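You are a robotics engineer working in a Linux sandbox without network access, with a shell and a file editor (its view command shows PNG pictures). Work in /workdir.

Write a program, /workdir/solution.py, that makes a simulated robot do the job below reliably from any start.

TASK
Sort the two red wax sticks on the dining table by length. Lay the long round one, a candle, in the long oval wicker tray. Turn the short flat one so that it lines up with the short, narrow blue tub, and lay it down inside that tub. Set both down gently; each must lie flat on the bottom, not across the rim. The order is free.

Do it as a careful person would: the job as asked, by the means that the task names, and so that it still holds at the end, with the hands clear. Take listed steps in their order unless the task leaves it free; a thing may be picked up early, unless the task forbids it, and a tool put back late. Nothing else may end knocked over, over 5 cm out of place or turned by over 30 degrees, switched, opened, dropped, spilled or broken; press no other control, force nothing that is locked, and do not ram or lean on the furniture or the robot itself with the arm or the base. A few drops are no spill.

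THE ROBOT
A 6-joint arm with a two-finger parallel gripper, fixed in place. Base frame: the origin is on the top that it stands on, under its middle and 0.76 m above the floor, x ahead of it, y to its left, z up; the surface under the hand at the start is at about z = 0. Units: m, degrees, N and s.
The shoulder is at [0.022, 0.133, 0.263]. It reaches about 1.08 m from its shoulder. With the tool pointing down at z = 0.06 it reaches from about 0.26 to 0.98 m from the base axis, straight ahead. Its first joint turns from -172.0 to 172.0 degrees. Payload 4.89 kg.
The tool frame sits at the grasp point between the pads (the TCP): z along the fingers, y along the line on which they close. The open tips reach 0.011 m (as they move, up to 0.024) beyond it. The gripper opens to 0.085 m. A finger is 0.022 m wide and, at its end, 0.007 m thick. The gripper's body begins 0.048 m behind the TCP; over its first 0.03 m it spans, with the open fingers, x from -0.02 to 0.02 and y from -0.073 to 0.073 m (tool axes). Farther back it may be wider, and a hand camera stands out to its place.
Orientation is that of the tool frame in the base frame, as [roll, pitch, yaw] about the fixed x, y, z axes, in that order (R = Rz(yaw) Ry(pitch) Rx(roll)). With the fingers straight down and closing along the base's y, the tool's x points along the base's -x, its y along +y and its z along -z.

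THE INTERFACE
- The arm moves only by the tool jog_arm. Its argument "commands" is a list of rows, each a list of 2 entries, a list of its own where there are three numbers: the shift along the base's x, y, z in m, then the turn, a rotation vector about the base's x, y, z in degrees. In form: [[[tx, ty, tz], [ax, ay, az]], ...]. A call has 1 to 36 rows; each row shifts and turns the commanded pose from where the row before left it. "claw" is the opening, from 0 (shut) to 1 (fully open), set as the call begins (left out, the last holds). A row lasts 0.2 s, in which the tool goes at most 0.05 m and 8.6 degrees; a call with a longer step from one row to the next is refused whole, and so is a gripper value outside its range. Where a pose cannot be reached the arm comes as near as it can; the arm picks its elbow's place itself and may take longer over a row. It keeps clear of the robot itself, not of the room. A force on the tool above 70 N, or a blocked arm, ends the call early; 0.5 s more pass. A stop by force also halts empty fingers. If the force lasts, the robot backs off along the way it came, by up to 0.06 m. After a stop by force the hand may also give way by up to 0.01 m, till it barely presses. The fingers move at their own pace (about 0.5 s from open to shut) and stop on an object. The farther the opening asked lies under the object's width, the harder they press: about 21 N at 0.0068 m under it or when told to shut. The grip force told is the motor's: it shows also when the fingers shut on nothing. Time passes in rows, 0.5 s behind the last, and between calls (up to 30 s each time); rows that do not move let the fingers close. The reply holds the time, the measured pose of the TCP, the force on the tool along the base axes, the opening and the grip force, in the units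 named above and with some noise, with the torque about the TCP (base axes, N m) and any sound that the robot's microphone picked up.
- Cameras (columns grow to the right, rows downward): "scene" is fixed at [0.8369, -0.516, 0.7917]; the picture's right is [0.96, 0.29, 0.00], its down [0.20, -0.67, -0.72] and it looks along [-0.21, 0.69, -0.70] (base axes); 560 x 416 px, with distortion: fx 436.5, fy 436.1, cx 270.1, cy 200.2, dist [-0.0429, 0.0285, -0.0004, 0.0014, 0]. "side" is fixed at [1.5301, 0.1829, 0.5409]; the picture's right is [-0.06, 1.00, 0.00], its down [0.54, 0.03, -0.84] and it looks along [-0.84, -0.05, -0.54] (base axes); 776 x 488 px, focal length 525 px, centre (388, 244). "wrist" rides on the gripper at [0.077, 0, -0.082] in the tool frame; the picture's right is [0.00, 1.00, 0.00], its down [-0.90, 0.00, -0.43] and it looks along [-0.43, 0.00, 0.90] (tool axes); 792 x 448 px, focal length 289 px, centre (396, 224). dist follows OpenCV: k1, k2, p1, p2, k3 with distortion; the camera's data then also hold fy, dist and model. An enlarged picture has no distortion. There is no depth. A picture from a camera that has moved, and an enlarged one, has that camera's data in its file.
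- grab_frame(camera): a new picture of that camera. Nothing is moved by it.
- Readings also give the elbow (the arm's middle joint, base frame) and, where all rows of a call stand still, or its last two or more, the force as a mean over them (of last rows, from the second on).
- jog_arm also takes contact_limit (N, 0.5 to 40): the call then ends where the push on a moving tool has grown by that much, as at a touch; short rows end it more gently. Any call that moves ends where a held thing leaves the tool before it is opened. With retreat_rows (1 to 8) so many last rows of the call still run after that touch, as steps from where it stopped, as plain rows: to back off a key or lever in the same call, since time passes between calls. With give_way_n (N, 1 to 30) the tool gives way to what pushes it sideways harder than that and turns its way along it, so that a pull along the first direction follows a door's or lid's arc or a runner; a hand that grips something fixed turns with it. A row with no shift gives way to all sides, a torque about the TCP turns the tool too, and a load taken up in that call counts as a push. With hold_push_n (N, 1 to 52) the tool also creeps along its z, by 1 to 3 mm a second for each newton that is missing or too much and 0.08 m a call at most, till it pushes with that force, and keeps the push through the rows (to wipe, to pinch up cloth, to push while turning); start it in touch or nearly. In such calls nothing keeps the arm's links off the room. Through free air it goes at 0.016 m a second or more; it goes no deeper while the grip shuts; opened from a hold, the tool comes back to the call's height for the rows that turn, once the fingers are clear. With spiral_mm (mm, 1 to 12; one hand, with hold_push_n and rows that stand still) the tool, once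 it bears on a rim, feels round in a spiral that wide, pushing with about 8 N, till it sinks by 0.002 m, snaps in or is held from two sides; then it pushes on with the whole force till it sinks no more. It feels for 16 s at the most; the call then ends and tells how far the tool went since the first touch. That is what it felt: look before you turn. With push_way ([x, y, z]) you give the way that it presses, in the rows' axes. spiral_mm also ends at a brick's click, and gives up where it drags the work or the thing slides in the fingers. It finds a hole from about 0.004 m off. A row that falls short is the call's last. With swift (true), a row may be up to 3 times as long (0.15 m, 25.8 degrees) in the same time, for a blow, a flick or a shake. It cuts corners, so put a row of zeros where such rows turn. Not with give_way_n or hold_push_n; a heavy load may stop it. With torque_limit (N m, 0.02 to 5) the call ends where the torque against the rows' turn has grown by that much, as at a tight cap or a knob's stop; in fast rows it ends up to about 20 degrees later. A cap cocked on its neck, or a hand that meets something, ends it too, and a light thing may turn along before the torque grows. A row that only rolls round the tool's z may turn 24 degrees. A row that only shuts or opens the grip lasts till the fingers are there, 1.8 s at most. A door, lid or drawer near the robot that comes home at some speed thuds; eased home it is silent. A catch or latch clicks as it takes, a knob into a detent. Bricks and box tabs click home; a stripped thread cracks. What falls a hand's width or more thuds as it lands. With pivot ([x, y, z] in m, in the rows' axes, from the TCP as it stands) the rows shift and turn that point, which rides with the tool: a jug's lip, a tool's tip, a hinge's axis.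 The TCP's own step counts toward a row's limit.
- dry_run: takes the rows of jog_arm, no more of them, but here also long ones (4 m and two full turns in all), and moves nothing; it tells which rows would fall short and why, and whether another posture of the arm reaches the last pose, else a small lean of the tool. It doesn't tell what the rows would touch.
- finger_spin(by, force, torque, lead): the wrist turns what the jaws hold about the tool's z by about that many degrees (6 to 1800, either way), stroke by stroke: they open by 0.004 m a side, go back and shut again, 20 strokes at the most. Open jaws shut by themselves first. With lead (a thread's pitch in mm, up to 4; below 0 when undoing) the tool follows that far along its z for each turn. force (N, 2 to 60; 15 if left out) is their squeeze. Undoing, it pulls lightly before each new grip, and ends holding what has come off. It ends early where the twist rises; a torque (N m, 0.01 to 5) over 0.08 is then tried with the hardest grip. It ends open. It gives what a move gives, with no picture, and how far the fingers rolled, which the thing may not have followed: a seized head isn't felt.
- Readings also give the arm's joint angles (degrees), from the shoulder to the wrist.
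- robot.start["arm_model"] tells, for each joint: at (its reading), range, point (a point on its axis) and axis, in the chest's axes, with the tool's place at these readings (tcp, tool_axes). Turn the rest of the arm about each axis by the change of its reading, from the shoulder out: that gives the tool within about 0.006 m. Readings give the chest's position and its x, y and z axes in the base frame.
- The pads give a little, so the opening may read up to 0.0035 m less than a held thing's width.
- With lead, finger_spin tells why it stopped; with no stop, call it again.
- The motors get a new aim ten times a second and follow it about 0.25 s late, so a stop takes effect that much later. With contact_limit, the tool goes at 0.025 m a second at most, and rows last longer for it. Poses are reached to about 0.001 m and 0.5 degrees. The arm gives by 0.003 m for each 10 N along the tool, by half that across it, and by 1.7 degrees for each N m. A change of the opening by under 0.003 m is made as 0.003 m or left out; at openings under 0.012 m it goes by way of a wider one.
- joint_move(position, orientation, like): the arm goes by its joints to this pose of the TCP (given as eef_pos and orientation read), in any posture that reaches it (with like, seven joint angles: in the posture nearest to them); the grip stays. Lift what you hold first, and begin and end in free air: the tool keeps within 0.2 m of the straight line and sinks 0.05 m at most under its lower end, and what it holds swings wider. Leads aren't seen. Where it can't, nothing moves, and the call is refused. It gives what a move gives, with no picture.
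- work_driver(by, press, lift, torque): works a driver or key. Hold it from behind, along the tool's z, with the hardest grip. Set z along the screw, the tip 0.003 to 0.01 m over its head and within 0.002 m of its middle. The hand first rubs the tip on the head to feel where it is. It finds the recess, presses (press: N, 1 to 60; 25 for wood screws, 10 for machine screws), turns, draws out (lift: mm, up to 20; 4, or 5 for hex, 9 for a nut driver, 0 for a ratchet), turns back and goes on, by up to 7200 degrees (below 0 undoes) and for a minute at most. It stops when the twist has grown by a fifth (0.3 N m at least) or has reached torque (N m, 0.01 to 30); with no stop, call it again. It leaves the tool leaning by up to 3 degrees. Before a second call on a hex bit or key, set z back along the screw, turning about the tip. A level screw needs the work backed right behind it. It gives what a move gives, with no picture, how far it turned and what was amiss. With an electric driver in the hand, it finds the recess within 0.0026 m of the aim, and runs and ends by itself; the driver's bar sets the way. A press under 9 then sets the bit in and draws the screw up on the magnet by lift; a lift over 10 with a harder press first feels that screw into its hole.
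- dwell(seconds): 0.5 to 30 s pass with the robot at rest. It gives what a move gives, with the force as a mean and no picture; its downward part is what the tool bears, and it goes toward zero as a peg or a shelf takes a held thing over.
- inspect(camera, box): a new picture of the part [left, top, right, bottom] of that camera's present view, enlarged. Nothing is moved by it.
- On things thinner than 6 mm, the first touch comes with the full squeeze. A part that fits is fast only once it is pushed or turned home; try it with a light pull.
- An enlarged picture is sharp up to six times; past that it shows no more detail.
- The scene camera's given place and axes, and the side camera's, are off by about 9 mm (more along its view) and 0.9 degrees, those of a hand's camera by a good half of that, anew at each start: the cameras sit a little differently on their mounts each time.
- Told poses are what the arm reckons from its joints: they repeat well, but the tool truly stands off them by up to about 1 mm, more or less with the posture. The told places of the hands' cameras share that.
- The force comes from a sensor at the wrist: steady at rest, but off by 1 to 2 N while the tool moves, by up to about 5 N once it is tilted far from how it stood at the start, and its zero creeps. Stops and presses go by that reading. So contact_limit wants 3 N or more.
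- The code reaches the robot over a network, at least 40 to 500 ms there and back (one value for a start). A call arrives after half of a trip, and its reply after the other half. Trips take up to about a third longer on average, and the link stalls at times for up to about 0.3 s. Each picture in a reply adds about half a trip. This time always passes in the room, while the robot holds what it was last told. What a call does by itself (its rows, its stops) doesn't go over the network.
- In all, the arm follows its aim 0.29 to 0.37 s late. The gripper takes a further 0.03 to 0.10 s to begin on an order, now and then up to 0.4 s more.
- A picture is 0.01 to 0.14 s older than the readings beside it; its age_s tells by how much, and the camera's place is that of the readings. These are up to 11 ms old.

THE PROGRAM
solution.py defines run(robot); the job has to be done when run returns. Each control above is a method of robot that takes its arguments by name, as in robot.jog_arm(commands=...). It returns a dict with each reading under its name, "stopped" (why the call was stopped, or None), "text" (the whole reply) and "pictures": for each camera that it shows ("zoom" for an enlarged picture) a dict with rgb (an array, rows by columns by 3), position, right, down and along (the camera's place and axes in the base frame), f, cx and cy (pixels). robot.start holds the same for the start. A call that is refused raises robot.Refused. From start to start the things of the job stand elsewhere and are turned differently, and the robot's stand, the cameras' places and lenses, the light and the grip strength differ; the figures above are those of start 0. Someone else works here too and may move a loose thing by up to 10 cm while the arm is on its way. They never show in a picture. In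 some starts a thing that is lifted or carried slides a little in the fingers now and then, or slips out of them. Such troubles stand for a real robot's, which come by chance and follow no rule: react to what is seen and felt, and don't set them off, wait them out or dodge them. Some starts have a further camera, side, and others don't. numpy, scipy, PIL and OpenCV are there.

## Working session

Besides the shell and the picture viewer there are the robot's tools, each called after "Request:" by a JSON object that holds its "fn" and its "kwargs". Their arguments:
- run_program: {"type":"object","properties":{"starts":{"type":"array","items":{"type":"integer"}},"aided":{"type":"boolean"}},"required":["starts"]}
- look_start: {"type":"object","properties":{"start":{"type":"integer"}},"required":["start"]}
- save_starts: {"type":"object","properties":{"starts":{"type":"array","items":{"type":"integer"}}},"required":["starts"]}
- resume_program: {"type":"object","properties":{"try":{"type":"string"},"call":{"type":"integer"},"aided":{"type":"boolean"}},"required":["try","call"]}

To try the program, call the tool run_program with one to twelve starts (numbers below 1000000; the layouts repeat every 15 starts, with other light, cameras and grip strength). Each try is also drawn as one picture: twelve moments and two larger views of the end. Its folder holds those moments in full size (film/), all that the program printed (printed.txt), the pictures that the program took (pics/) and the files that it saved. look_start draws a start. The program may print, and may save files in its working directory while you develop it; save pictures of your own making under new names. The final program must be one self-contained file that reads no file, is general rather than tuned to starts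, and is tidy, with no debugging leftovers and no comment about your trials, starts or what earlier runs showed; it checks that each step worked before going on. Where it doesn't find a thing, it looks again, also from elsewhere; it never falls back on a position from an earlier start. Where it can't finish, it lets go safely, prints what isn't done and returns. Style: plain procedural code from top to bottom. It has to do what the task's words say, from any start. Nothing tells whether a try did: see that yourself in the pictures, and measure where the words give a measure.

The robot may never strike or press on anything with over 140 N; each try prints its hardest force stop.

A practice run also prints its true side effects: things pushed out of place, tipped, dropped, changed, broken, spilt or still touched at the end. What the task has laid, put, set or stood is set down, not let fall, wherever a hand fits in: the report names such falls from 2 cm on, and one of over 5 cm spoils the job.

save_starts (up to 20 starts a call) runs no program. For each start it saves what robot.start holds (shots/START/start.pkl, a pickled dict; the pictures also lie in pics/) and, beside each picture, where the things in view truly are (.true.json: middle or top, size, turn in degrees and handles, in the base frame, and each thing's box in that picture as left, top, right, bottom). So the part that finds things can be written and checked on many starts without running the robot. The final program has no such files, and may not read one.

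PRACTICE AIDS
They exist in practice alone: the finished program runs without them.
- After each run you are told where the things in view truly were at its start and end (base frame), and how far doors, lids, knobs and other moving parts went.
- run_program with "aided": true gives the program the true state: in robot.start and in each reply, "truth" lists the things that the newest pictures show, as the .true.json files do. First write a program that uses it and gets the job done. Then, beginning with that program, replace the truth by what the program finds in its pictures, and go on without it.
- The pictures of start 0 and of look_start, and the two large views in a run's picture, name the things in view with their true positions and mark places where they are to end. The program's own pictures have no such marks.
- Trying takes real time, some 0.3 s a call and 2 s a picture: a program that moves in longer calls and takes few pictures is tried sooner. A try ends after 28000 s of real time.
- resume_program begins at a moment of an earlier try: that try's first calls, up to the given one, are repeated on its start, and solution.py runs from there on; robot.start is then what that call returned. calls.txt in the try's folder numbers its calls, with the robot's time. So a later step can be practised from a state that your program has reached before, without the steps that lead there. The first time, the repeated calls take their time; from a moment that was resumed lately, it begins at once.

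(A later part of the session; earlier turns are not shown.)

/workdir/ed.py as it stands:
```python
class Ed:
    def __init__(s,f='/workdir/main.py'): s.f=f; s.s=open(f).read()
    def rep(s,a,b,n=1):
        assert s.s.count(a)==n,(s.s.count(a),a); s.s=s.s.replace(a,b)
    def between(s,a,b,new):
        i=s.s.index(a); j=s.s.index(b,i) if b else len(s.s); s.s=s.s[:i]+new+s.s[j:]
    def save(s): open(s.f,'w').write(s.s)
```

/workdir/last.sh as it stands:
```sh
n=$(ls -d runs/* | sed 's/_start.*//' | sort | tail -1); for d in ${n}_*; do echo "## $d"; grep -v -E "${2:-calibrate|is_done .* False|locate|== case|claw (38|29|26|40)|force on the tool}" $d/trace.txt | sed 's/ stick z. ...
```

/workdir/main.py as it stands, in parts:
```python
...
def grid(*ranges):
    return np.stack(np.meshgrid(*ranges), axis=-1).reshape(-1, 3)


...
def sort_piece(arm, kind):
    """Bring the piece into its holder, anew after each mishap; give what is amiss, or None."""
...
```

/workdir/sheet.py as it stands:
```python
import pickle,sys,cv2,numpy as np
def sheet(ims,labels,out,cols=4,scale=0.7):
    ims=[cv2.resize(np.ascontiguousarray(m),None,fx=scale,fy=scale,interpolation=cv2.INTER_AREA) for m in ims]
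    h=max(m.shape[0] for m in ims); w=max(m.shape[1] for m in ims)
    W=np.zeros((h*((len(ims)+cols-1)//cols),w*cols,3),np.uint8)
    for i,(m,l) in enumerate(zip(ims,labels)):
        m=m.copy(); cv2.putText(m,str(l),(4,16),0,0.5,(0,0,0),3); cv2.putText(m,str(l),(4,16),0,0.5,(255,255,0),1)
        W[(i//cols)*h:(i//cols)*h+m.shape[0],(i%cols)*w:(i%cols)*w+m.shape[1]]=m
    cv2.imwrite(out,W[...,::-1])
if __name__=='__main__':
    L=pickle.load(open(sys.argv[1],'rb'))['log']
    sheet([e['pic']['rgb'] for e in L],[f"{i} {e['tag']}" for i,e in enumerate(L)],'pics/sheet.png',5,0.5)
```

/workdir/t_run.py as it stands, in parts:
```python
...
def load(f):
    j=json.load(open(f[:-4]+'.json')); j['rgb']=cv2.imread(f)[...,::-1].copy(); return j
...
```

Request:
{"fn": "run_program", "kwargs": {"starts": [3010,105,6003], "aided": true}}

```text
start 3010: the program ran to its end; ended at 9 s after 5 calls; force stops 0; side effects: none; picture: runs/029_start3010/film.png
truly, at the start (base frame, m): candle middle [0.492, -0.047, 0.011], turned -128.0 degrees; wicker tray top [0.897, -0.043, 0.008], turned -81.0 degrees; bottle wax stick middle [0.65, 0.219, 0.008], turned -62.0 degrees; laundry tablet tub top [0.65, -0.069, 0.004], turned -92.0 degrees
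truly, at the end (base frame, m): candle middle [0.492, -0.047, 0.011], turned -128.0 degrees; wicker tray top [0.897, -0.043, 0.008], turned -81.0 degrees; bottle wax stick middle [0.65, 0.219, 0.008], turned -62.0 degrees; laundry tablet tub top [0.65, -0.069, 0.004], turned -92.0 degrees; dinner napkin middle [0.18, 0.63, 0.002], its own corners [[0.257, 0.706, 0.001], [0.25, 0.707, 0.002], [0.252, 0.701, 0.003], [0.253, 0.7, 0.004]], 26% lying open; soup spoon middle [0.64, 0.621, 0.005], turned 180.0 degrees; table fork middle [0.06, 0.62, 0.003], turned 180.0 degrees; wine glass middle [0.7, 0.43, 0.068], turned 180.0 degrees
scene candle [(0.89, [0.5, -0.05]), (0.52, [0.65, 0.21])]
scene stick [(0.86, [0.65, 0.21]), (0.62, [0.36, 0.59]), (0.5, [0.5, -0.05])]
side candle [(0.93, [0.5, -0.04]), (0.53, [0.66, 0.22])]
side stick [(0.83, [0.65, 0.23])]
above [0.36 0.59] [('stick', 0.43, [0.36, 0.6])]

start 105: the program ran to its end; ended at 1 s after 2 calls; force stops 0; side effects: none; picture: runs/029_start105/film.png
truly, at the start (base frame, m): candle middle [0.492, 0.03, 0.011], turned -167.0 degrees; wicker tray top [0.995, 0.051, 0.008], turned -153.0 degrees; bottle wax stick middle [0.459, 0.369, 0.008], turned -9.0 degrees; laundry tablet tub top [0.686, -0.023, 0.004], turned 164.0 degrees; slice of bread middle [0.5, 0.201, 0.007]; laundry tablet tub middle [0.686, -0.023, 0.015], turned 164.0 degrees; wine glass middle [0.7, 0.48, 0.068], turned 180.0 degrees; slice of bread middle [0.35, 0.201, 0.007]
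truly, at the end (base frame, m): candle middle [0.492, 0.03, 0.011], turned -167.0 degrees; wicker tray top [0.995, 0.051, 0.008], turned -153.0 degrees; bottle wax stick middle [0.459, 0.369, 0.008], turned -9.0 degrees; laundry tablet tub top [0.686, -0.023, 0.004], turned 164.0 degrees; slice of bread middle [0.5, 0.201, 0.007]; laundry tablet tub middle [0.686, -0.023, 0.015], turned 164.0 degrees; wine glass middle [0.7, 0.48, 0.068], turned 180.0 degrees; slice of bread middle [0.35, 0.201, 0.007]
scene candle [(0.91, [0.51, 0.05]), (0.5, [0.48, 0.39])]
scene stick [(0.68, [0.48, 0.39]), (0.54, [0.51, 0.05])]
side candle [(0.9, [0.48, 0.02]), (0.56, [0.45, 0.36])]
side stick [(0.77, [0.44, 0.36])]

start 6003: the program ran to its end; ended at 7 s after 5 calls; force stops 0; side effects: none; picture: runs/029_start6003/film.png
truly, at the start (base frame, m): candle middle [0.279, 0.013, 0.011], turned -110.0 degrees; wicker tray top [1.053, 0.033, 0.008], turned -171.0 degrees; bottle wax stick middle [0.702, 0.309, 0.008], turned 55.0 degrees; laundry tablet tub top [0.7, -0.062, 0.004], turned -82.0 degrees; laundry tablet tub middle [0.7, -0.062, 0.015], turned -82.0 degrees
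truly, at the end (base frame, m): candle middle [0.279, 0.013, 0.011], turned -110.0 degrees; wicker tray top [1.053, 0.033, 0.008], turned -171.0 degrees; bottle wax stick middle [0.702, 0.309, 0.008], turned 55.0 degrees; laundry tablet tub top [0.7, -0.062, 0.004], turned -82.0 degrees; dinner napkin middle [0.23, 0.63, 0.002], its own corners [[0.307, 0.706, 0.001], [0.3, 0.707, 0.002], [0.302, 0.701, 0.003], [0.303, 0.7, 0.004]], 26% lying open; soup spoon middle [0.69, 0.621, 0.005], turned 180.0 degrees; table fork middle [0.11, 0.62, 0.003], turned 180.0 degrees; wine glass middle [0.75, 0.43, 0.068], turned 180.0 degrees
scene candle [(0.93, [0.26, 0.0]), (0.54, [0.7, 0.29])]
scene stick [(0.8, [0.7, 0.29]), (0.55, [0.27, -0.0]), (0.45, [0.4, 0.58])]
side candle [(0.91, [0.25, 0.0]), (0.55, [0.69, 0.31])]
side stick [(0.87, [0.69, 0.31])]
above [0.4  0.58] [('stick', 0.45, [0.4, 0.6])]
```

```bash
cd /workdir && python3 - <<'EOF'
from ed import Ed
e=Ed()
e.rep('''            amiss[kind] = sort_piece(arm, kind)
''','''            amiss[kind] = sort_piece(arm, kind)
            arm["known"].pop(kind, None)
''')
e.save()
EOF
cat main.py wrapdev.py > solution.py; awk 'length>120' main.py
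```

```text
(no output)
```

Request:
{"fn": "run_program", "kwargs": {"starts": [105], "aided": true}}

```text
start 105: the program ran to its end; ended at 173 s after 113 calls; force stops 0; side effects: none; picture: runs/030_start105/film.png
truly, at the start (base frame, m): candle middle [0.492, 0.03, 0.011], turned -167.0 degrees; wicker tray top [0.995, 0.051, 0.008], turned -153.0 degrees; bottle wax stick middle [0.459, 0.369, 0.008], turned -9.0 degrees; laundry tablet tub top [0.686, -0.023, 0.004], turned 164.0 degrees; slice of bread middle [0.5, 0.201, 0.007]; laundry tablet tub middle [0.686, -0.023, 0.015], turned 164.0 degrees; wine glass middle [0.7, 0.48, 0.068], turned 180.0 degrees; slice of bread middle [0.35, 0.201, 0.007]
truly, at the end (base frame, m): candle middle [0.995, 0.043, 0.019], turned -61.0 degrees; wicker tray top [0.995, 0.051, 0.008], turned -153.0 degrees; bottle wax stick middle [0.685, -0.026, 0.012], turned -17.0 degrees; laundry tablet tub top [0.686, -0.024, 0.004], turned 164.0 degrees; laundry tablet tub middle [0.686, -0.024, 0.015], turned 164.0 degrees; wicker tray middle [0.995, 0.051, 0.014], turned -153.0 degrees; slice of bread middle [0.5, 0.201, 0.007]
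The candle lies in the tray.
The stick lies in the tub.
```

```bash
cd /workdir && sh last.sh 170; cat main.py wrapdev.py mishap.py > solution.py
```

```text
## runs/030_start105
34 plan_move candle ([492 30 11 103 -0] (-77.2 0 8 0 0) (28.6 0 0)) dry 2 true [492 30 11 -77 0]
48     claw 0.0 -> 21.8 41.7 z 0.0274
48 pick_up candle [493 31 11 -77 -0] true [493 30 11 -77 1]
61 bring_in candle True true [995 43 19 29 10]
69 is_done candle True true [995 43 19 29 11]
82 plan_move stick ([459 369 8 171 -0] (-8.84 0 0 0 0) (-16.3 0 0)) dry 2 true [459 369 8 -9 0]
95     claw 0.0 -> 24.8 42.3 z 0.0279
95 pick_up stick [460 370 8 -9 -0] true [459 370 8 -9 0]
98     stop stopped in row 11: the held thing left the to [0.53, 0.2477, 0.0699] [-0.1, -0.5, -0.3]
98 bring_in stick False true [503 292 8 -9 0] tub [686 -23 15 164 0]
115 plan_move stick ([503 291 8 171 -0] (-8.7 0 0 0 0) (-16.3 0 0)) dry 2 true [503 292 8 -9 0]
128     claw 0.0 -> 24.8 41.4 z 0.0277
128 pick_up stick [505 293 8 -9 -0] true [504 293 8 -9 0]
140 bring_in stick True true [686 -24 12 -16 0] tub [686 -23 15 164 0]
151 let_go_in_tub stick None true [685 -26 12 -17 0] tub [686 -24 15 164 0]
159 is_done stick True true [685 -26 12 -17 0]
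163 is_done candle True true [995 43 19 29 11]
171 is_done stick True true [685 -26 12 -17 0]
```

Request:
{"fn": "run_program", "kwargs": {"starts": [12001,12005,12010], "aided": true}}

```text
start 12001: the program ran to its end; ended at 236 s after 1130 calls; force stops 0; side effects: bottle wax stick is still touched; picture: runs/031_start12001/film.png
truly, at the start (base frame, m): candle middle [0.455, -0.06, 0.011], turned -74.0 degrees; wicker tray top [0.92, -0.002, 0.008], turned -84.0 degrees; bottle wax stick middle [0.465, 0.328, 0.008], turned -78.0 degrees; laundry tablet tub top [0.652, 0.03, 0.004], turned -15.0 degrees; laundry tablet tub middle [0.652, 0.03, 0.015], turned -15.0 degrees; slice of bread middle [0.5, 0.151, 0.007]; slice of bread middle [0.35, 0.151, 0.007]
truly, at the end (base frame, m): candle middle [0.924, -0.006, 0.019], turned -172.0 degrees; wicker tray top [0.92, -0.002, 0.008], turned -84.0 degrees; bottle wax stick middle [0.58, 0.304, 0.181], turned 103.0 degrees; laundry tablet tub top [0.652, 0.03, 0.004], turned -15.0 degrees; wine glass middle [0.7, 0.43, 0.068], turned 180.0 degrees; slice of bread middle [0.5, 0.151, 0.007]; laundry tablet tub middle [0.652, 0.03, 0.015], turned -15.0 degrees; slice of bread middle [0.35, 0.151, 0.007]; soup spoon middle [0.64, 0.621, 0.005], turned 180.0 degrees; dinner plate middle [0.8, 0.62, 0.013], turned 180.0 degrees
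Not done: the candle is not in the tray: the tray was not found.
Not done: the stick is not in the tub: the tub was not found.

start 12005: the program ran to its end; ended at 286 s after 187 calls; force stops 0; side effects: croissant was pushed out of place; pressed on dining table with the arm or base; picture: runs/031_start12005/film.png
truly, at the start (base frame, m): candle middle [0.136, -0.27, 0.011], turned 156.0 degrees; wicker tray top [0.694, -0.629, 0.008], turned -57.0 degrees; bottle wax stick middle [0.602, -0.139, 0.008], turned 124.0 degrees; laundry tablet tub top [0.506, -0.404, 0.004], turned 29.0 degrees; slice of bread middle [0.46, -0.247, 0.007]; slice of bread middle [0.354, -0.141, 0.007]; laundry tablet tub middle [0.506, -0.404, 0.015], turned 29.0 degrees; croissant middle [0.247, -0.035, 0.027], turned 155.0 degrees; wine glass middle [0.799, -0.191, 0.068], turned 135.0 degrees
truly, at the end (base frame, m): candle middle [0.688, -0.618, 0.019], turned -147.0 degrees; wicker tray top [0.694, -0.629, 0.008], turned -57.0 degrees; bottle wax stick middle [0.504, -0.403, 0.012], turned -151.0 degrees; laundry tablet tub top [0.505, -0.404, 0.004], turned 29.0 degrees; laundry tablet tub middle [0.505, -0.404, 0.015], turned 29.0 degrees; slice of bread middle [0.46, -0.247, 0.007]; wicker tray middle [0.694, -0.629, 0.014], turned -57.0 degrees; wine glass middle [0.799, -0.191, 0.068], turned 135.0 degrees; slice of bread middle [0.354, -0.141, 0.007]
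The candle lies in the tray.
The stick lies in the tub.

start 12010: the program ran to its end; ended at 289 s after 216 calls; force stops 0; side effects: none; picture: runs/031_start12010/film.png
truly, at the start (base frame, m): candle middle [0.492, -0.047, 0.011], turned -128.0 degrees; wicker tray top [0.897, -0.043, 0.008], turned -81.0 degrees; bottle wax stick middle [0.65, 0.219, 0.008], turned -62.0 degrees; laundry tablet tub top [0.65, -0.069, 0.004], turned -92.0 degrees; laundry tablet tub middle [0.65, -0.069, 0.015], turned -92.0 degrees; slice of bread middle [0.5, 0.151, 0.007]
truly, at the end (base frame, m): 
The candle lies in the tray.
The stick lies in the tub.
```

```bash
cd /workdir && sh last.sh 170 'calibrate|is_done .* False|locate|== case|claw (38|29|26|40)|force on the tool|candle'
```

```text
## runs/031_start12001
37     claw 0.0 -> 22.0 31.4 z 0.0259
49     claw 30.0 -> 30.4 0.1 z 0.0348
64 plan_move stick ([468 328 8 103 0] (-77.1 0 0 0 0) (-14.6 0 0)) dry 2 true [465 328 8 -78 0]
78     claw 0.0 -> 24.8 31.6 z 0.0275
78 pick_up stick [468 328 8 -77 -0] true [467 328 8 -77 0]
87     SHORT [619 304 56 102 0 78] [596 308 63 104 1 78]
90 == LET FALL ('stick', 'self', -0.05, -0.03, 0, 74, 0.03) False true [580 305 52 103 79] tub [652 30 15 -15 0]
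91     SHORT [653 321 75 104 1 78] [596 308 63 104 1 78]
92     SHORT [653 321 75 104 1 78] [596 308 64 104 1 78]
236     SHORT [596 308 260 104 1 78] [595 307 192 104 1 78]
## runs/031_start12005
43     claw 0.0 -> 22.0 29.0 z 0.0275
56     claw 30.0 -> 30.5 0.0 z 0.0348
73 plan_move stick ([602 -139 8 124 -0] (-56.1 0 0 0 0) (29.2 0 0)) dry 2 true [602 -139 8 124 0]
85     claw 0.0 -> 24.8 28.9 z 0.0273
85 pick_up stick [602 -139 8 -56 -0] true [601 -139 8 124 0]
92     stop stopped in row 23: the arm was blocked (forea [0.5883, 0.1993, 0.0886] [0.9, -1.3, 3.2]
95 == LET FALL ('stick', 'self', -0.05, -0.03, 0, 74, 0.03) False true [660 245 10 108 178] tub [506 -404 15 29 0]
167 plan_move stick ([661 234 25 107 -5] (107 0 0 0 0) (29.2 0 0)) dry 2 true [660 245 10 108 178]
181     claw 0.0 -> 25.3 28.4 z 0.0277
181 pick_up stick [659 247 8 108 0] true [660 246 10 108 178]
193     claw 85.0 -> 85.3 0.0 z 0.0551
194 == LET FALL ('stick', 'self', -0.05, -0.03, 0, 74, 0.03) True true [601 301 11 -84 179] tub [506 -404 15 29 0]
212 plan_move stick ([602 300 8 96 0] (96.2 0 0 0 0) (29.2 0 0)) dry 2 true [601 301 11 -84 179]
227     claw 0.0 -> 24.8 29.0 z 0.028
227 pick_up stick [601 302 8 96 0] true [601 301 11 -84 179]
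241 bring_in stick True true [505 -404 12 -151 180] tub [506 -404 15 29 0]
252 let_go_in_tub stick None true [504 -403 12 -151 180] tub [505 -404 15 29 0]
266 is_done stick True true [504 -403 12 -151 180]
283 is_done stick True true [504 -403 12 -151 180]
## runs/031_start12010
35     claw 0.0 -> 21.6 30.7 z 0.0258
59 plan_move stick ([650 220 8 118 -0] (-61.8 0 0 0 0) (-91.7 0 0)) dry 2 true [650 219 8 -62 0]
69     claw 0.0 -> 25.2 30.9 z 0.0275
69 pick_up stick [651 218 8 -62 -0] true [650 219 8 -62 0]
74     stop stopped in row 20: the arm was blocked (forea [0.5971, 0.2756, 0.0828] [-1.9, 0.1, -2.5]
77 == LET FALL ('stick', 'self', -0.05, -0.03, 0, 74, 0.03) False true [654 307 8 -62 180] tub [650 -69 15 -92 0]
89 plan_move stick ([655 308 8 118 -0] (118 0 0 0 0) (88.3 0 0)) dry 2 true [654 307 8 -62 180]
101     claw 0.0 -> 24.8 30.6 z 0.0276
101 pick_up stick [653 309 8 118 -0] true [654 307 8 -62 180]
112     claw 85.0 -> 85.2 0.2 z 0.0551
113 == LET FALL ('stick', 'self', -0.05, -0.03, 0, 74, 0.03) True true [605 303 8 117 180] tub [650 -69 15 -92 0]
125 plan_move stick ([605 304 8 117 -0] (-62.6 0 0 0 0) (-91.7 0 0)) dry 2 true [605 303 8 117 180]
136     claw 0.0 -> 24.8 30.6 z 0.0275
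136 pick_up stick [606 303 8 -63 -0] true [605 303 8 117 180]
138     stop stopped in row 5: the held thing left the too [0.6044, 0.3028, 0.0695] [-0.2, -0.3, 0.1]
141 == LET FALL ('stick', 'self', -0.05, -0.03, 0, 74, 0.03) False true [604 303 8 118 180] tub [650 -69 15 -92 0]
151 plan_move stick ([604 304 8 118 -0] (-62.2 0 0 0 0) (-91.7 0 0)) dry 2 true [604 303 8 118 180]
162     claw 0.0 -> 25.2 31.2 z 0.0273
162 pick_up stick [605 302 8 -62 -0] true [605 303 8 118 180]
168     stop stopped in row 19: the arm was blocked (forea [0.5866, 0.2938, 0.0834] [-2.5, -0.2, -2.6]
169     claw 85.0 -> 85.2 0.0 z 0.0835
170 == LET FALL ('stick', 'self', -0.05, -0.03, 0, 74, 0.03) False true [605 304 8 117 180] tub [650 -69 15 -92 0]
182 plan_move stick ([605 305 8 117 -0] (-62.9 0 0 0 0) (-91.7 0 0)) dry 2 true [605 304 8 117 180]
194     claw 0.0 -> 24.8 30.4 z 0.0279
194 pick_up stick [606 304 8 -63 -0] true [605 304 8 117 180]
200 == LET FALL ('stick', 'self', -0.05, -0.03, 0, 74, 0.03) True true [600 301 44 117 130] tub [650 -69 15 -92 0]
212 plan_move stick ([606 304 8 117 -0] (-63.2 0 0 0 0) (-91.7 0 0)) dry 2 true [600 301 44 117 130]
223     claw 0.0 -> 24.8 31.0 z 0.0275
223 pick_up stick [606 302 8 -63 -0] true [605 303 8 117 180]
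224     stop stopped in row 6: the held thing left the too [0.609, 0.2763, 0.0698] [0.0, -0.6, 0.3]
224 bring_in stick False true [604 303 8 117 180] tub [650 -69 15 -92 0]
236 plan_move stick ([605 304 8 117 -0] (-63.3 0 0 0 0) (-91.7 0 0)) dry 2 true [604 303 8 117 180]
246     claw 0.0 -> 24.8 31.0 z 0.0275
246 pick_up stick [605 302 8 -63 -0] true [604 303 8 117 180]
255 bring_in stick True true [650 -68 12 88 180] tub [650 -69 15 -92 0]
265 let_go_in_tub stick None true [650 -68 22 88 180] tub [650 -69 15 -92 0]
275 is_done stick True true [650 -68 22 88 180]
288 is_done stick True true [650 -68 22 88 180]
```

View /workdir/runs/031_start12010/film.png

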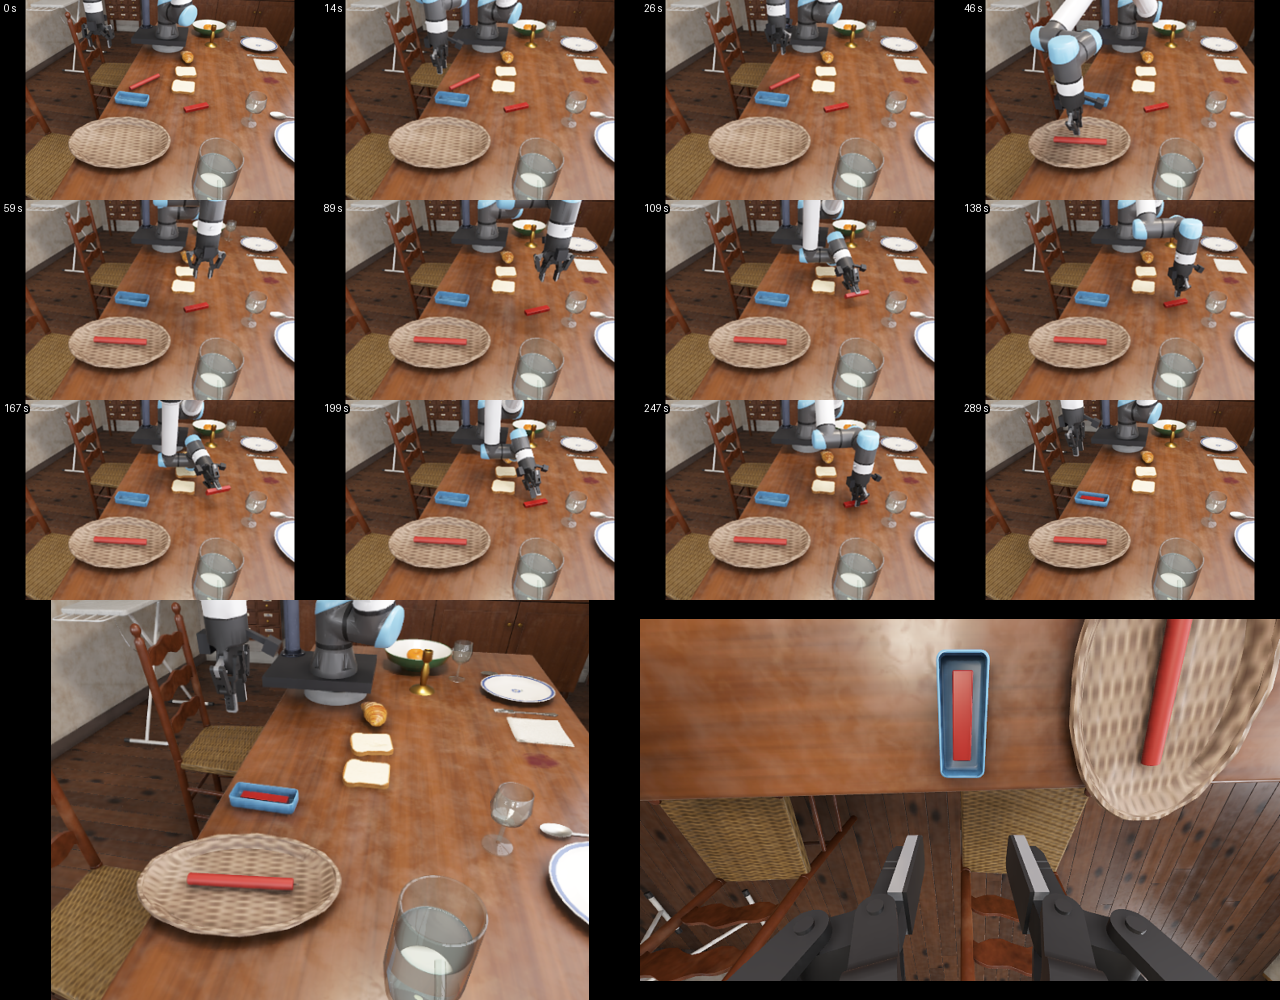

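```bash
cd /workdir && tail -22 runs/031_start12010/trace.txt | cut -c1-170; python3 - <<'EOF'
import pickle
L=pickle.load(open('runs/031_start12010/log.pkl','rb'))['log']
for e in L[-12:]:
    print(e['t'],e['tag'],[(t['name'][:10],t.get('centre'),t.get('tilt')) for t in e['truth'] if 'stick' in t['name'] or ('tub' in t['name'] and 'centre' in t)])
from sheet import sheet
E=[e for e in L if e['t']>245][:9]
sheet([e['pic']['rgb'] for e in E],[f"{e['t']} {e['tag']}" for e in E],'pics/sheet.png',3,0.55)
EOF
```

```text
200 == LET FALL ('stick', 'self', -0.05, -0.03, 0, 74, 0.03) True true [600 301 44 117 130] tub [650 -69 15 -92 0]
207 is_done stick False true [600 301 44 117 130]
210 locate stick [605 303 8 117 -0] true [600 301 44 117 130]
212 plan_move stick ([606 304 8 117 -0] (-63.2 0 0 0 0) (-91.7 0 0)) dry 2 true [600 301 44 117 130]
223     claw 0.0 -> 24.8 31.0 z 0.0275 stick z 0.008
223 pick_up stick [606 302 8 -63 -0] true [605 303 8 117 180]
224     stop stopped in row 6: the held thing left the too [0.609, 0.2763, 0.0698] [0.0, -0.6, 0.3]
224 bring_in stick False true [604 303 8 117 180] tub [650 -69 15 -92 0]
230 is_done stick False true [604 303 8 117 180]
234 locate stick [605 304 8 117 0] true [604 303 8 117 180]
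236 plan_move stick ([605 304 8 117 -0] (-63.3 0 0 0 0) (-91.7 0 0)) dry 2 true [604 303 8 117 180]
246     claw 0.0 -> 24.8 31.0 z 0.0275 stick z 0.008
246 pick_up stick [605 302 8 -63 -0] true [604 303 8 117 180]
255     stop stopped in row 15: the force on the tool chan [0.6505, -0.0693, 0.0353] [0.2, -0.7, 0.8]
255 bring_in stick True true [650 -68 12 88 180] tub [650 -69 15 -92 0]
261     claw 38.0 -> 32.0 0.1 z 0.0354 stick z 0.012
262     claw 26.2 -> 24.8 2.5 z 0.0356 stick z 0.012
265     claw 29.0 -> 28.7 0.0 z 0.046 stick z 0.022
265 let_go_in_tub stick None true [650 -68 22 88 180] tub [650 -69 15 -92 0]
275 is_done stick True true [650 -68 22 88 180]
280 is_done candle True true [897 -41 19 -83 11]
288 is_done stick True true [650 -68 22 88 180]
235.5 .wrist [('bottle wax', [0.604, 0.303, 0.008], 180), ('laundry ta', [0.65, -0.069, 0.015], 0)]
241.3 pick_up_stick.wrist [('bottle wax', [0.604, 0.303, 0.008], 180), ('laundry ta', [0.65, -0.069, 0.015], 0)]
245.2 pick_up_stick.wrist [('bottle wax', [0.604, 0.303, 0.008], 180), ('laundry ta', [0.65, -0.069, 0.015], 0)]
251.5 bring_in_stick.wrist [('bottle wax', [0.649, -0.069, 0.05], 180), ('laundry ta', [0.65, -0.069, 0.015], 0)]
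271.1 locate_tub.wrist []
271.1 is_done_stick.wrist []
275.4 is_done_stick.wrist []
280.5 locate_tray.wrist []
280.5 is_done_candle.wrist []
283.5 locate_tub.wrist []
283.5 is_done_stick.wrist []
287.8 is_done_stick.wrist []
```

```bash
cd /workdir && for f in runs/0{16,17,18,19,20,21,22,23,24,25,26,27,30,31}*/trace.txt; do grep -A4 'claw 38' $f | grep -E 'claw|stop' | sed -E 's/ +claw//; s/^[0-9]+//; s/stick z/s/; s/ +stop stopped in row ([0-9]+): (.{12}).*/ STOP \1 \2/' | tr '\n' '|' | cut -c1-170; echo; done | grep -v '^$' | sort -t'|' -k2 | head -70
```

```text
 38.0 -> 35.0 0.1| 26.2 -> 24.7 2.2| 29.0 -> 28.9 0.1|
 38.0 -> 30.7 0.0 z 0.0318 s 0.012| 26.2 -> 24.7 2.8 z 0.0321 s 0.012| 29.0 -> 28.9 0.1 z 0.0456 s 0.012|
 38.0 -> 31.2 0.0 z 0.0348 s 0.012| 26.2 -> 24.7 3.9 z 0.035 s 0.012| 29.0 -> 28.9 0.2 z 0.046 s 0.012|
 38.0 -> 30.4 0.1 z 0.0319 s 0.012| 26.2 -> 24.7 4.6 z 0.0322 s 0.012| 29.0 -> 28.9 0.0 z 0.0454 s 0.012|
 38.0 -> 30.4 0.1 z 0.0319 s 0.012| 26.2 -> 24.7 8.4 z 0.0323 s 0.012| 29.0 -> 29.3 0.0 z 0.0457 s 0.012|
 38.0 -> 32.8 0.0 z 0.036 s 0.013| 26.2 -> 24.8 0.1 z 0.0359 s 0.012| 29.0 -> 28.8 0.1 z 0.0465 s 0.012|
 38.0 -> 30.3 0.0 z 0.0316 s 0.012| 26.2 -> 24.8 0.3 z 0.0317 s 0.012| 29.0 -> 28.9 0.1 z 0.0458 s 0.012|
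 38.0 -> 30.4 0.0| 26.2 -> 24.8 0.8| 29.0 -> 28.8 0.1|
 38.0 -> 35.2 0.1 z 0.0386 s 0.013| 26.2 -> 24.8 0.9 z 0.0391 s 0.012| 29.0 -> 28.8 0.0 z 0.0457 s 0.012|
 38.0 -> 33.2 0.1 z 0.0363 s 0.013| 26.2 -> 24.8 11.5 z 0.0366 s 0.012| 29.0 -> 29.3 0.1 z 0.0454 s 0.012|
 38.0 -> 31.2 0.0 z 0.0341 s 0.012| 26.2 -> 24.8 11.6 z 0.0346 s 0.012| STOP 4 the held thi| 29.0 -> 29.5 0.1 z 0.0461 s 0.012|
 38.0 -> 29.3 0.0 z 0.0282 s 0.012| 26.2 -> 24.8 2.0 z 0.0285 s 0.012| 29.0 -> 28.8 0.0 z 0.0453 s 0.012|
 38.0 -> 32.0 0.1 z 0.0354 s 0.012| 26.2 -> 24.8 2.5 z 0.0356 s 0.012| 29.0 -> 28.7 0.0 z 0.046 s 0.022|
 38.0 -> 30.5 0.0 z 0.0314 s 0.012| 26.2 -> 24.8 3.2 z 0.0316 s 0.012| 29.0 -> 28.9 0.0 z 0.0458 s 0.012|
 38.0 -> 30.7 0.0 z 0.0317 s 0.012| 26.2 -> 24.8 3.3 z 0.032 s 0.012| 29.0 -> 28.8 0.1 z 0.0454 s 0.012|
 38.0 -> 30.5 0.0 z 0.0318 s 0.012| 26.2 -> 24.8 3.7 z 0.0323 s 0.012| 29.0 -> 28.9 0.0 z 0.0454 s 0.012|
 38.0 -> 30.3 0.0 z 0.0316 s 0.012| 26.2 -> 24.8 4.0 z 0.032 s 0.012| 29.0 -> 28.9 0.1 z 0.0459 s 0.012|
 38.0 -> 30.0 0.1| 26.2 -> 24.8 4.4| 29.0 -> 28.8 0.1|
 38.0 -> 30.8 0.1 z 0.0332 s 0.012| 26.2 -> 24.8 5.7 z 0.0335 s 0.012| 29.0 -> 28.8 0.1 z 0.0455 s 0.012|
 38.0 -> 29.7 0.1| 26.2 -> 24.8 6.3| 29.0 -> 28.4 0.1|
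 38.0 -> 32.3 0.0| 26.2 -> 24.8 6.7| 29.0 -> 28.8 0.1|
 38.0 -> 29.5 0.0 z 0.03 s 0.012| 26.2 -> 24.8 7.2 z 0.0301 s 0.012| 29.0 -> 28.5 0.0 z 0.0453 s 0.012|
 38.0 -> 32.3 0.1| 26.2 -> 24.8 8.2| 29.0 -> 28.3 0.1|
 38.0 -> 31.1 0.0| 26.2 -> 24.8 8.3| 29.0 -> 29.7 0.1|
 38.0 -> 30.4 0.1| 26.2 -> 24.8 9.7| 29.0 -> 28.8 0.1|
 38.0 -> 29.3 0.1 z 0.0282 s 0.012| 26.2 -> 24.9 0.3 z 0.0283 s 0.012| 29.0 -> 28.8 0.1 z 0.0459 s 0.012|
 38.0 -> 30.4 0.0 z 0.0311 s 0.012| 26.2 -> 24.9 0.9 z 0.0313 s 0.012| 29.0 -> 28.7 0.1 z 0.0452 s 0.012|
 38.0 -> 33.3 0.0| 26.2 -> 24.9 1.4| 29.0 -> 28.8 0.1|
 38.0 -> 30.4 0.0 z 0.0316 s 0.012| 26.2 -> 24.9 2.7 z 0.0319 s 0.012| 29.0 -> 28.8 0.1 z 0.0455 s 0.012|
 38.0 -> 31.1 0.1 z 0.034 s 0.012| 26.2 -> 24.9 7.9 z 0.0344 s 0.012| 29.0 -> 29.1 0.1 z 0.0462 s 0.012|
 38.0 -> 34.1 0.0| 26.2 -> 25.1 0.0| 29.0 -> 29.1 0.1|
 38.0 -> 30.8 0.1| 26.2 -> 25.2 0.0| 29.0 -> 29.2 0.0|
 38.0 -> 30.9 0.1| 26.2 -> 25.2 0.1| 29.0 -> 29.2 0.1|
 38.0 -> 33.5 0.0 z 0.0369 s 0.013| 26.2 -> 25.7 0.0 z 0.0374 s 0.012| 29.0 -> 28.9 0.1 z 0.0455 s 0.012|
 38.0 -> 34.8 0.1 z 0.0389 s 0.013| 26.2 -> 26.0 0.0 z 0.0389 s 0.012| 29.0 -> 28.8 0.2 z 0.0461 s 0.012|
 38.0 -> 30.4 0.1 z 0.032 s 0.012| 26.3 -> 25.0 7.2 z 0.0323 s 0.012| 29.0 -> 28.5 0.0 z 0.0452 s 0.012|
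 38.0 -> 30.4 0.0 z 0.0316 s 0.012| 26.3 -> 25.3 1.5 z 0.0316 s 0.012| 29.0 -> 28.8 0.1 z 0.0457 s 0.012|
 38.0 -> 38.8 0.0 z 0.0414 s 0.012| 27.0 -> 27.2 0.1 z 0.0432 s 0.012| 0.0 -> 0.0 29.0 z 0.0444 s 0.012| 29.0 -> 28.4 0.0 z 0.0448 s 0.012|
 38.0 -> 29.6 0.2 z 0.0312 s 0.012| STOP 1 the held thi| 26.2 -> 24.8 11.4 z 0.0316 s 0.012| 29.0 -> 29.2 0.1 z 0.0462 s 0.012|
 38.0 -> 29.7 0.1 z 0.0311 s 0.012| STOP 1 the held thi| 26.2 -> 24.9 12.4 z 0.0317 s 0.012| 29.0 -> 29.1 0.1 z 0.0462 s 0.012|
 38.0 -> 30.5 0.0 z 0.0324 s 0.012| STOP 1 the held thi| 26.2 -> 24.9 12.4 z 0.0327 s 0.012| 29.0 -> 29.1 0.1 z 0.046 s 0.012|
 38.0 -> 30.4 0.0| STOP 1 the held thi| 26.2 -> 24.9 13.7| 29.0 -> 29.3 0.0|
 38.0 -> 29.6 0.0| STOP 1 the held thi| 26.2 -> 24.9 9.9| 29.0 -> 29.6 0.1|
```

```bash
cd /workdir && python3 - <<'EOF'
from ed import Ed
e=Ed()
e.rep('''        strip = grid(np.linspace(-0.06, 0.06, 7), side * np.linspace(0.015, 0.06, 4), [-lifted[2]])
''','''        strip = grid(np.linspace(-0.06, 0.06, 7), side * np.geomspace(0.015, 0.16, 8), [-lifted[2]])
''')
e.save()
EOF
cat main.py wrapdev.py > solution.py
```

```text
(no output)
```

Request:
{"fn": "resume_program", "kwargs": {"try": "028_start105", "call": 83, "aided": true}}

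```text
start 105: the program ran to its end; ended at 284 s after 102 calls; force stops 0; side effects: none; picture: runs/032_start105/film.png
truly, at the start (base frame, m): candle middle [0.492, 0.03, 0.011], turned -167.0 degrees; wicker tray top [0.995, 0.051, 0.008], turned -153.0 degrees; bottle wax stick middle [0.459, 0.369, 0.008], turned -9.0 degrees; laundry tablet tub top [0.686, -0.023, 0.004], turned 164.0 degrees; slice of bread middle [0.5, 0.201, 0.007]; laundry tablet tub middle [0.686, -0.023, 0.015], turned 164.0 degrees; wine glass middle [0.7, 0.48, 0.068], turned 180.0 degrees; slice of bread middle [0.35, 0.201, 0.007]
truly, at the end (base frame, m): candle middle [0.997, 0.046, 0.019], turned -65.0 degrees; wicker tray top [0.996, 0.051, 0.008], turned -153.0 degrees; bottle wax stick middle [0.685, -0.025, 0.012], turned -16.0 degrees; laundry tablet tub top [0.686, -0.024, 0.004], turned 164.0 degrees; laundry tablet tub middle [0.686, -0.024, 0.015], turned 164.0 degrees; wicker tray middle [0.996, 0.051, 0.014], turned -153.0 degrees; slice of bread middle [0.502, 0.205, 0.007]
The candle lies in the tray.
The stick lies in the tub.
```

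```bash
cd /workdir && sh last.sh 170 'claw (38|29|26|40)'
```

```text
## runs/032_start105
155 calibrate  None [ 1.1 -2.7  2.7]
162 is_done candle True true [997 46 19 25 11]
167 is_done stick False true [536 277 13 -16 90]
191 locate stick [536 276 8 164 -0] true [536 277 13 -16 90]
193 plan_move stick ([536 276 8 164 -0] (-15.9 0 0 0 0) (-16.1 0 0)) dry 2 true [536 277 13 -16 90]
206     claw 0.0 -> 15.9 42.4 z 0.0282
212     stop stopped in row 8: the force on the tool chang [0.5424, 0.2978, 0.0268] [0.2, -0.3, 2.3]
214     claw 23.9 -> 23.7 0.0 z 0.0285
214 tip_over stick None true [539 288 14 -16 137]
217 pick_up stick None true [541 298 8 -16 180]
222 is_done stick False true [541 298 8 -16 180]
227 locate stick [541 297 8 164 -0] true [541 298 8 -16 180]
229 plan_move stick ([541 298 8 164 -0] (-15.9 0 0 0 0) (-16.1 0 0)) dry 2 true [541 298 8 -16 180]
242     claw 0.0 -> 24.8 41.9 z 0.0277
242 pick_up stick [542 299 8 -16 -0] true [542 299 8 -16 180]
251     stop stopped in row 13: the force on the tool chan [0.6861, -0.0238, 0.0354] [-0.4, -0.3, 0.7]
251 bring_in stick True true [685 -24 12 -16 180] tub [686 -23 15 164 0]
262 let_go_in_tub stick None true [685 -25 12 -16 180] tub [686 -24 15 164 0]
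269 is_done stick True true [685 -25 12 -16 180]
274 is_done candle True true [997 46 19 25 11]
281 is_done stick True true [685 -25 12 -16 180]
```

```bash
cd /workdir && cp main.py solution.py && md5sum solution.py
```

```text
c08a025cf99240c6430f9f07445acd66  solution.py
```

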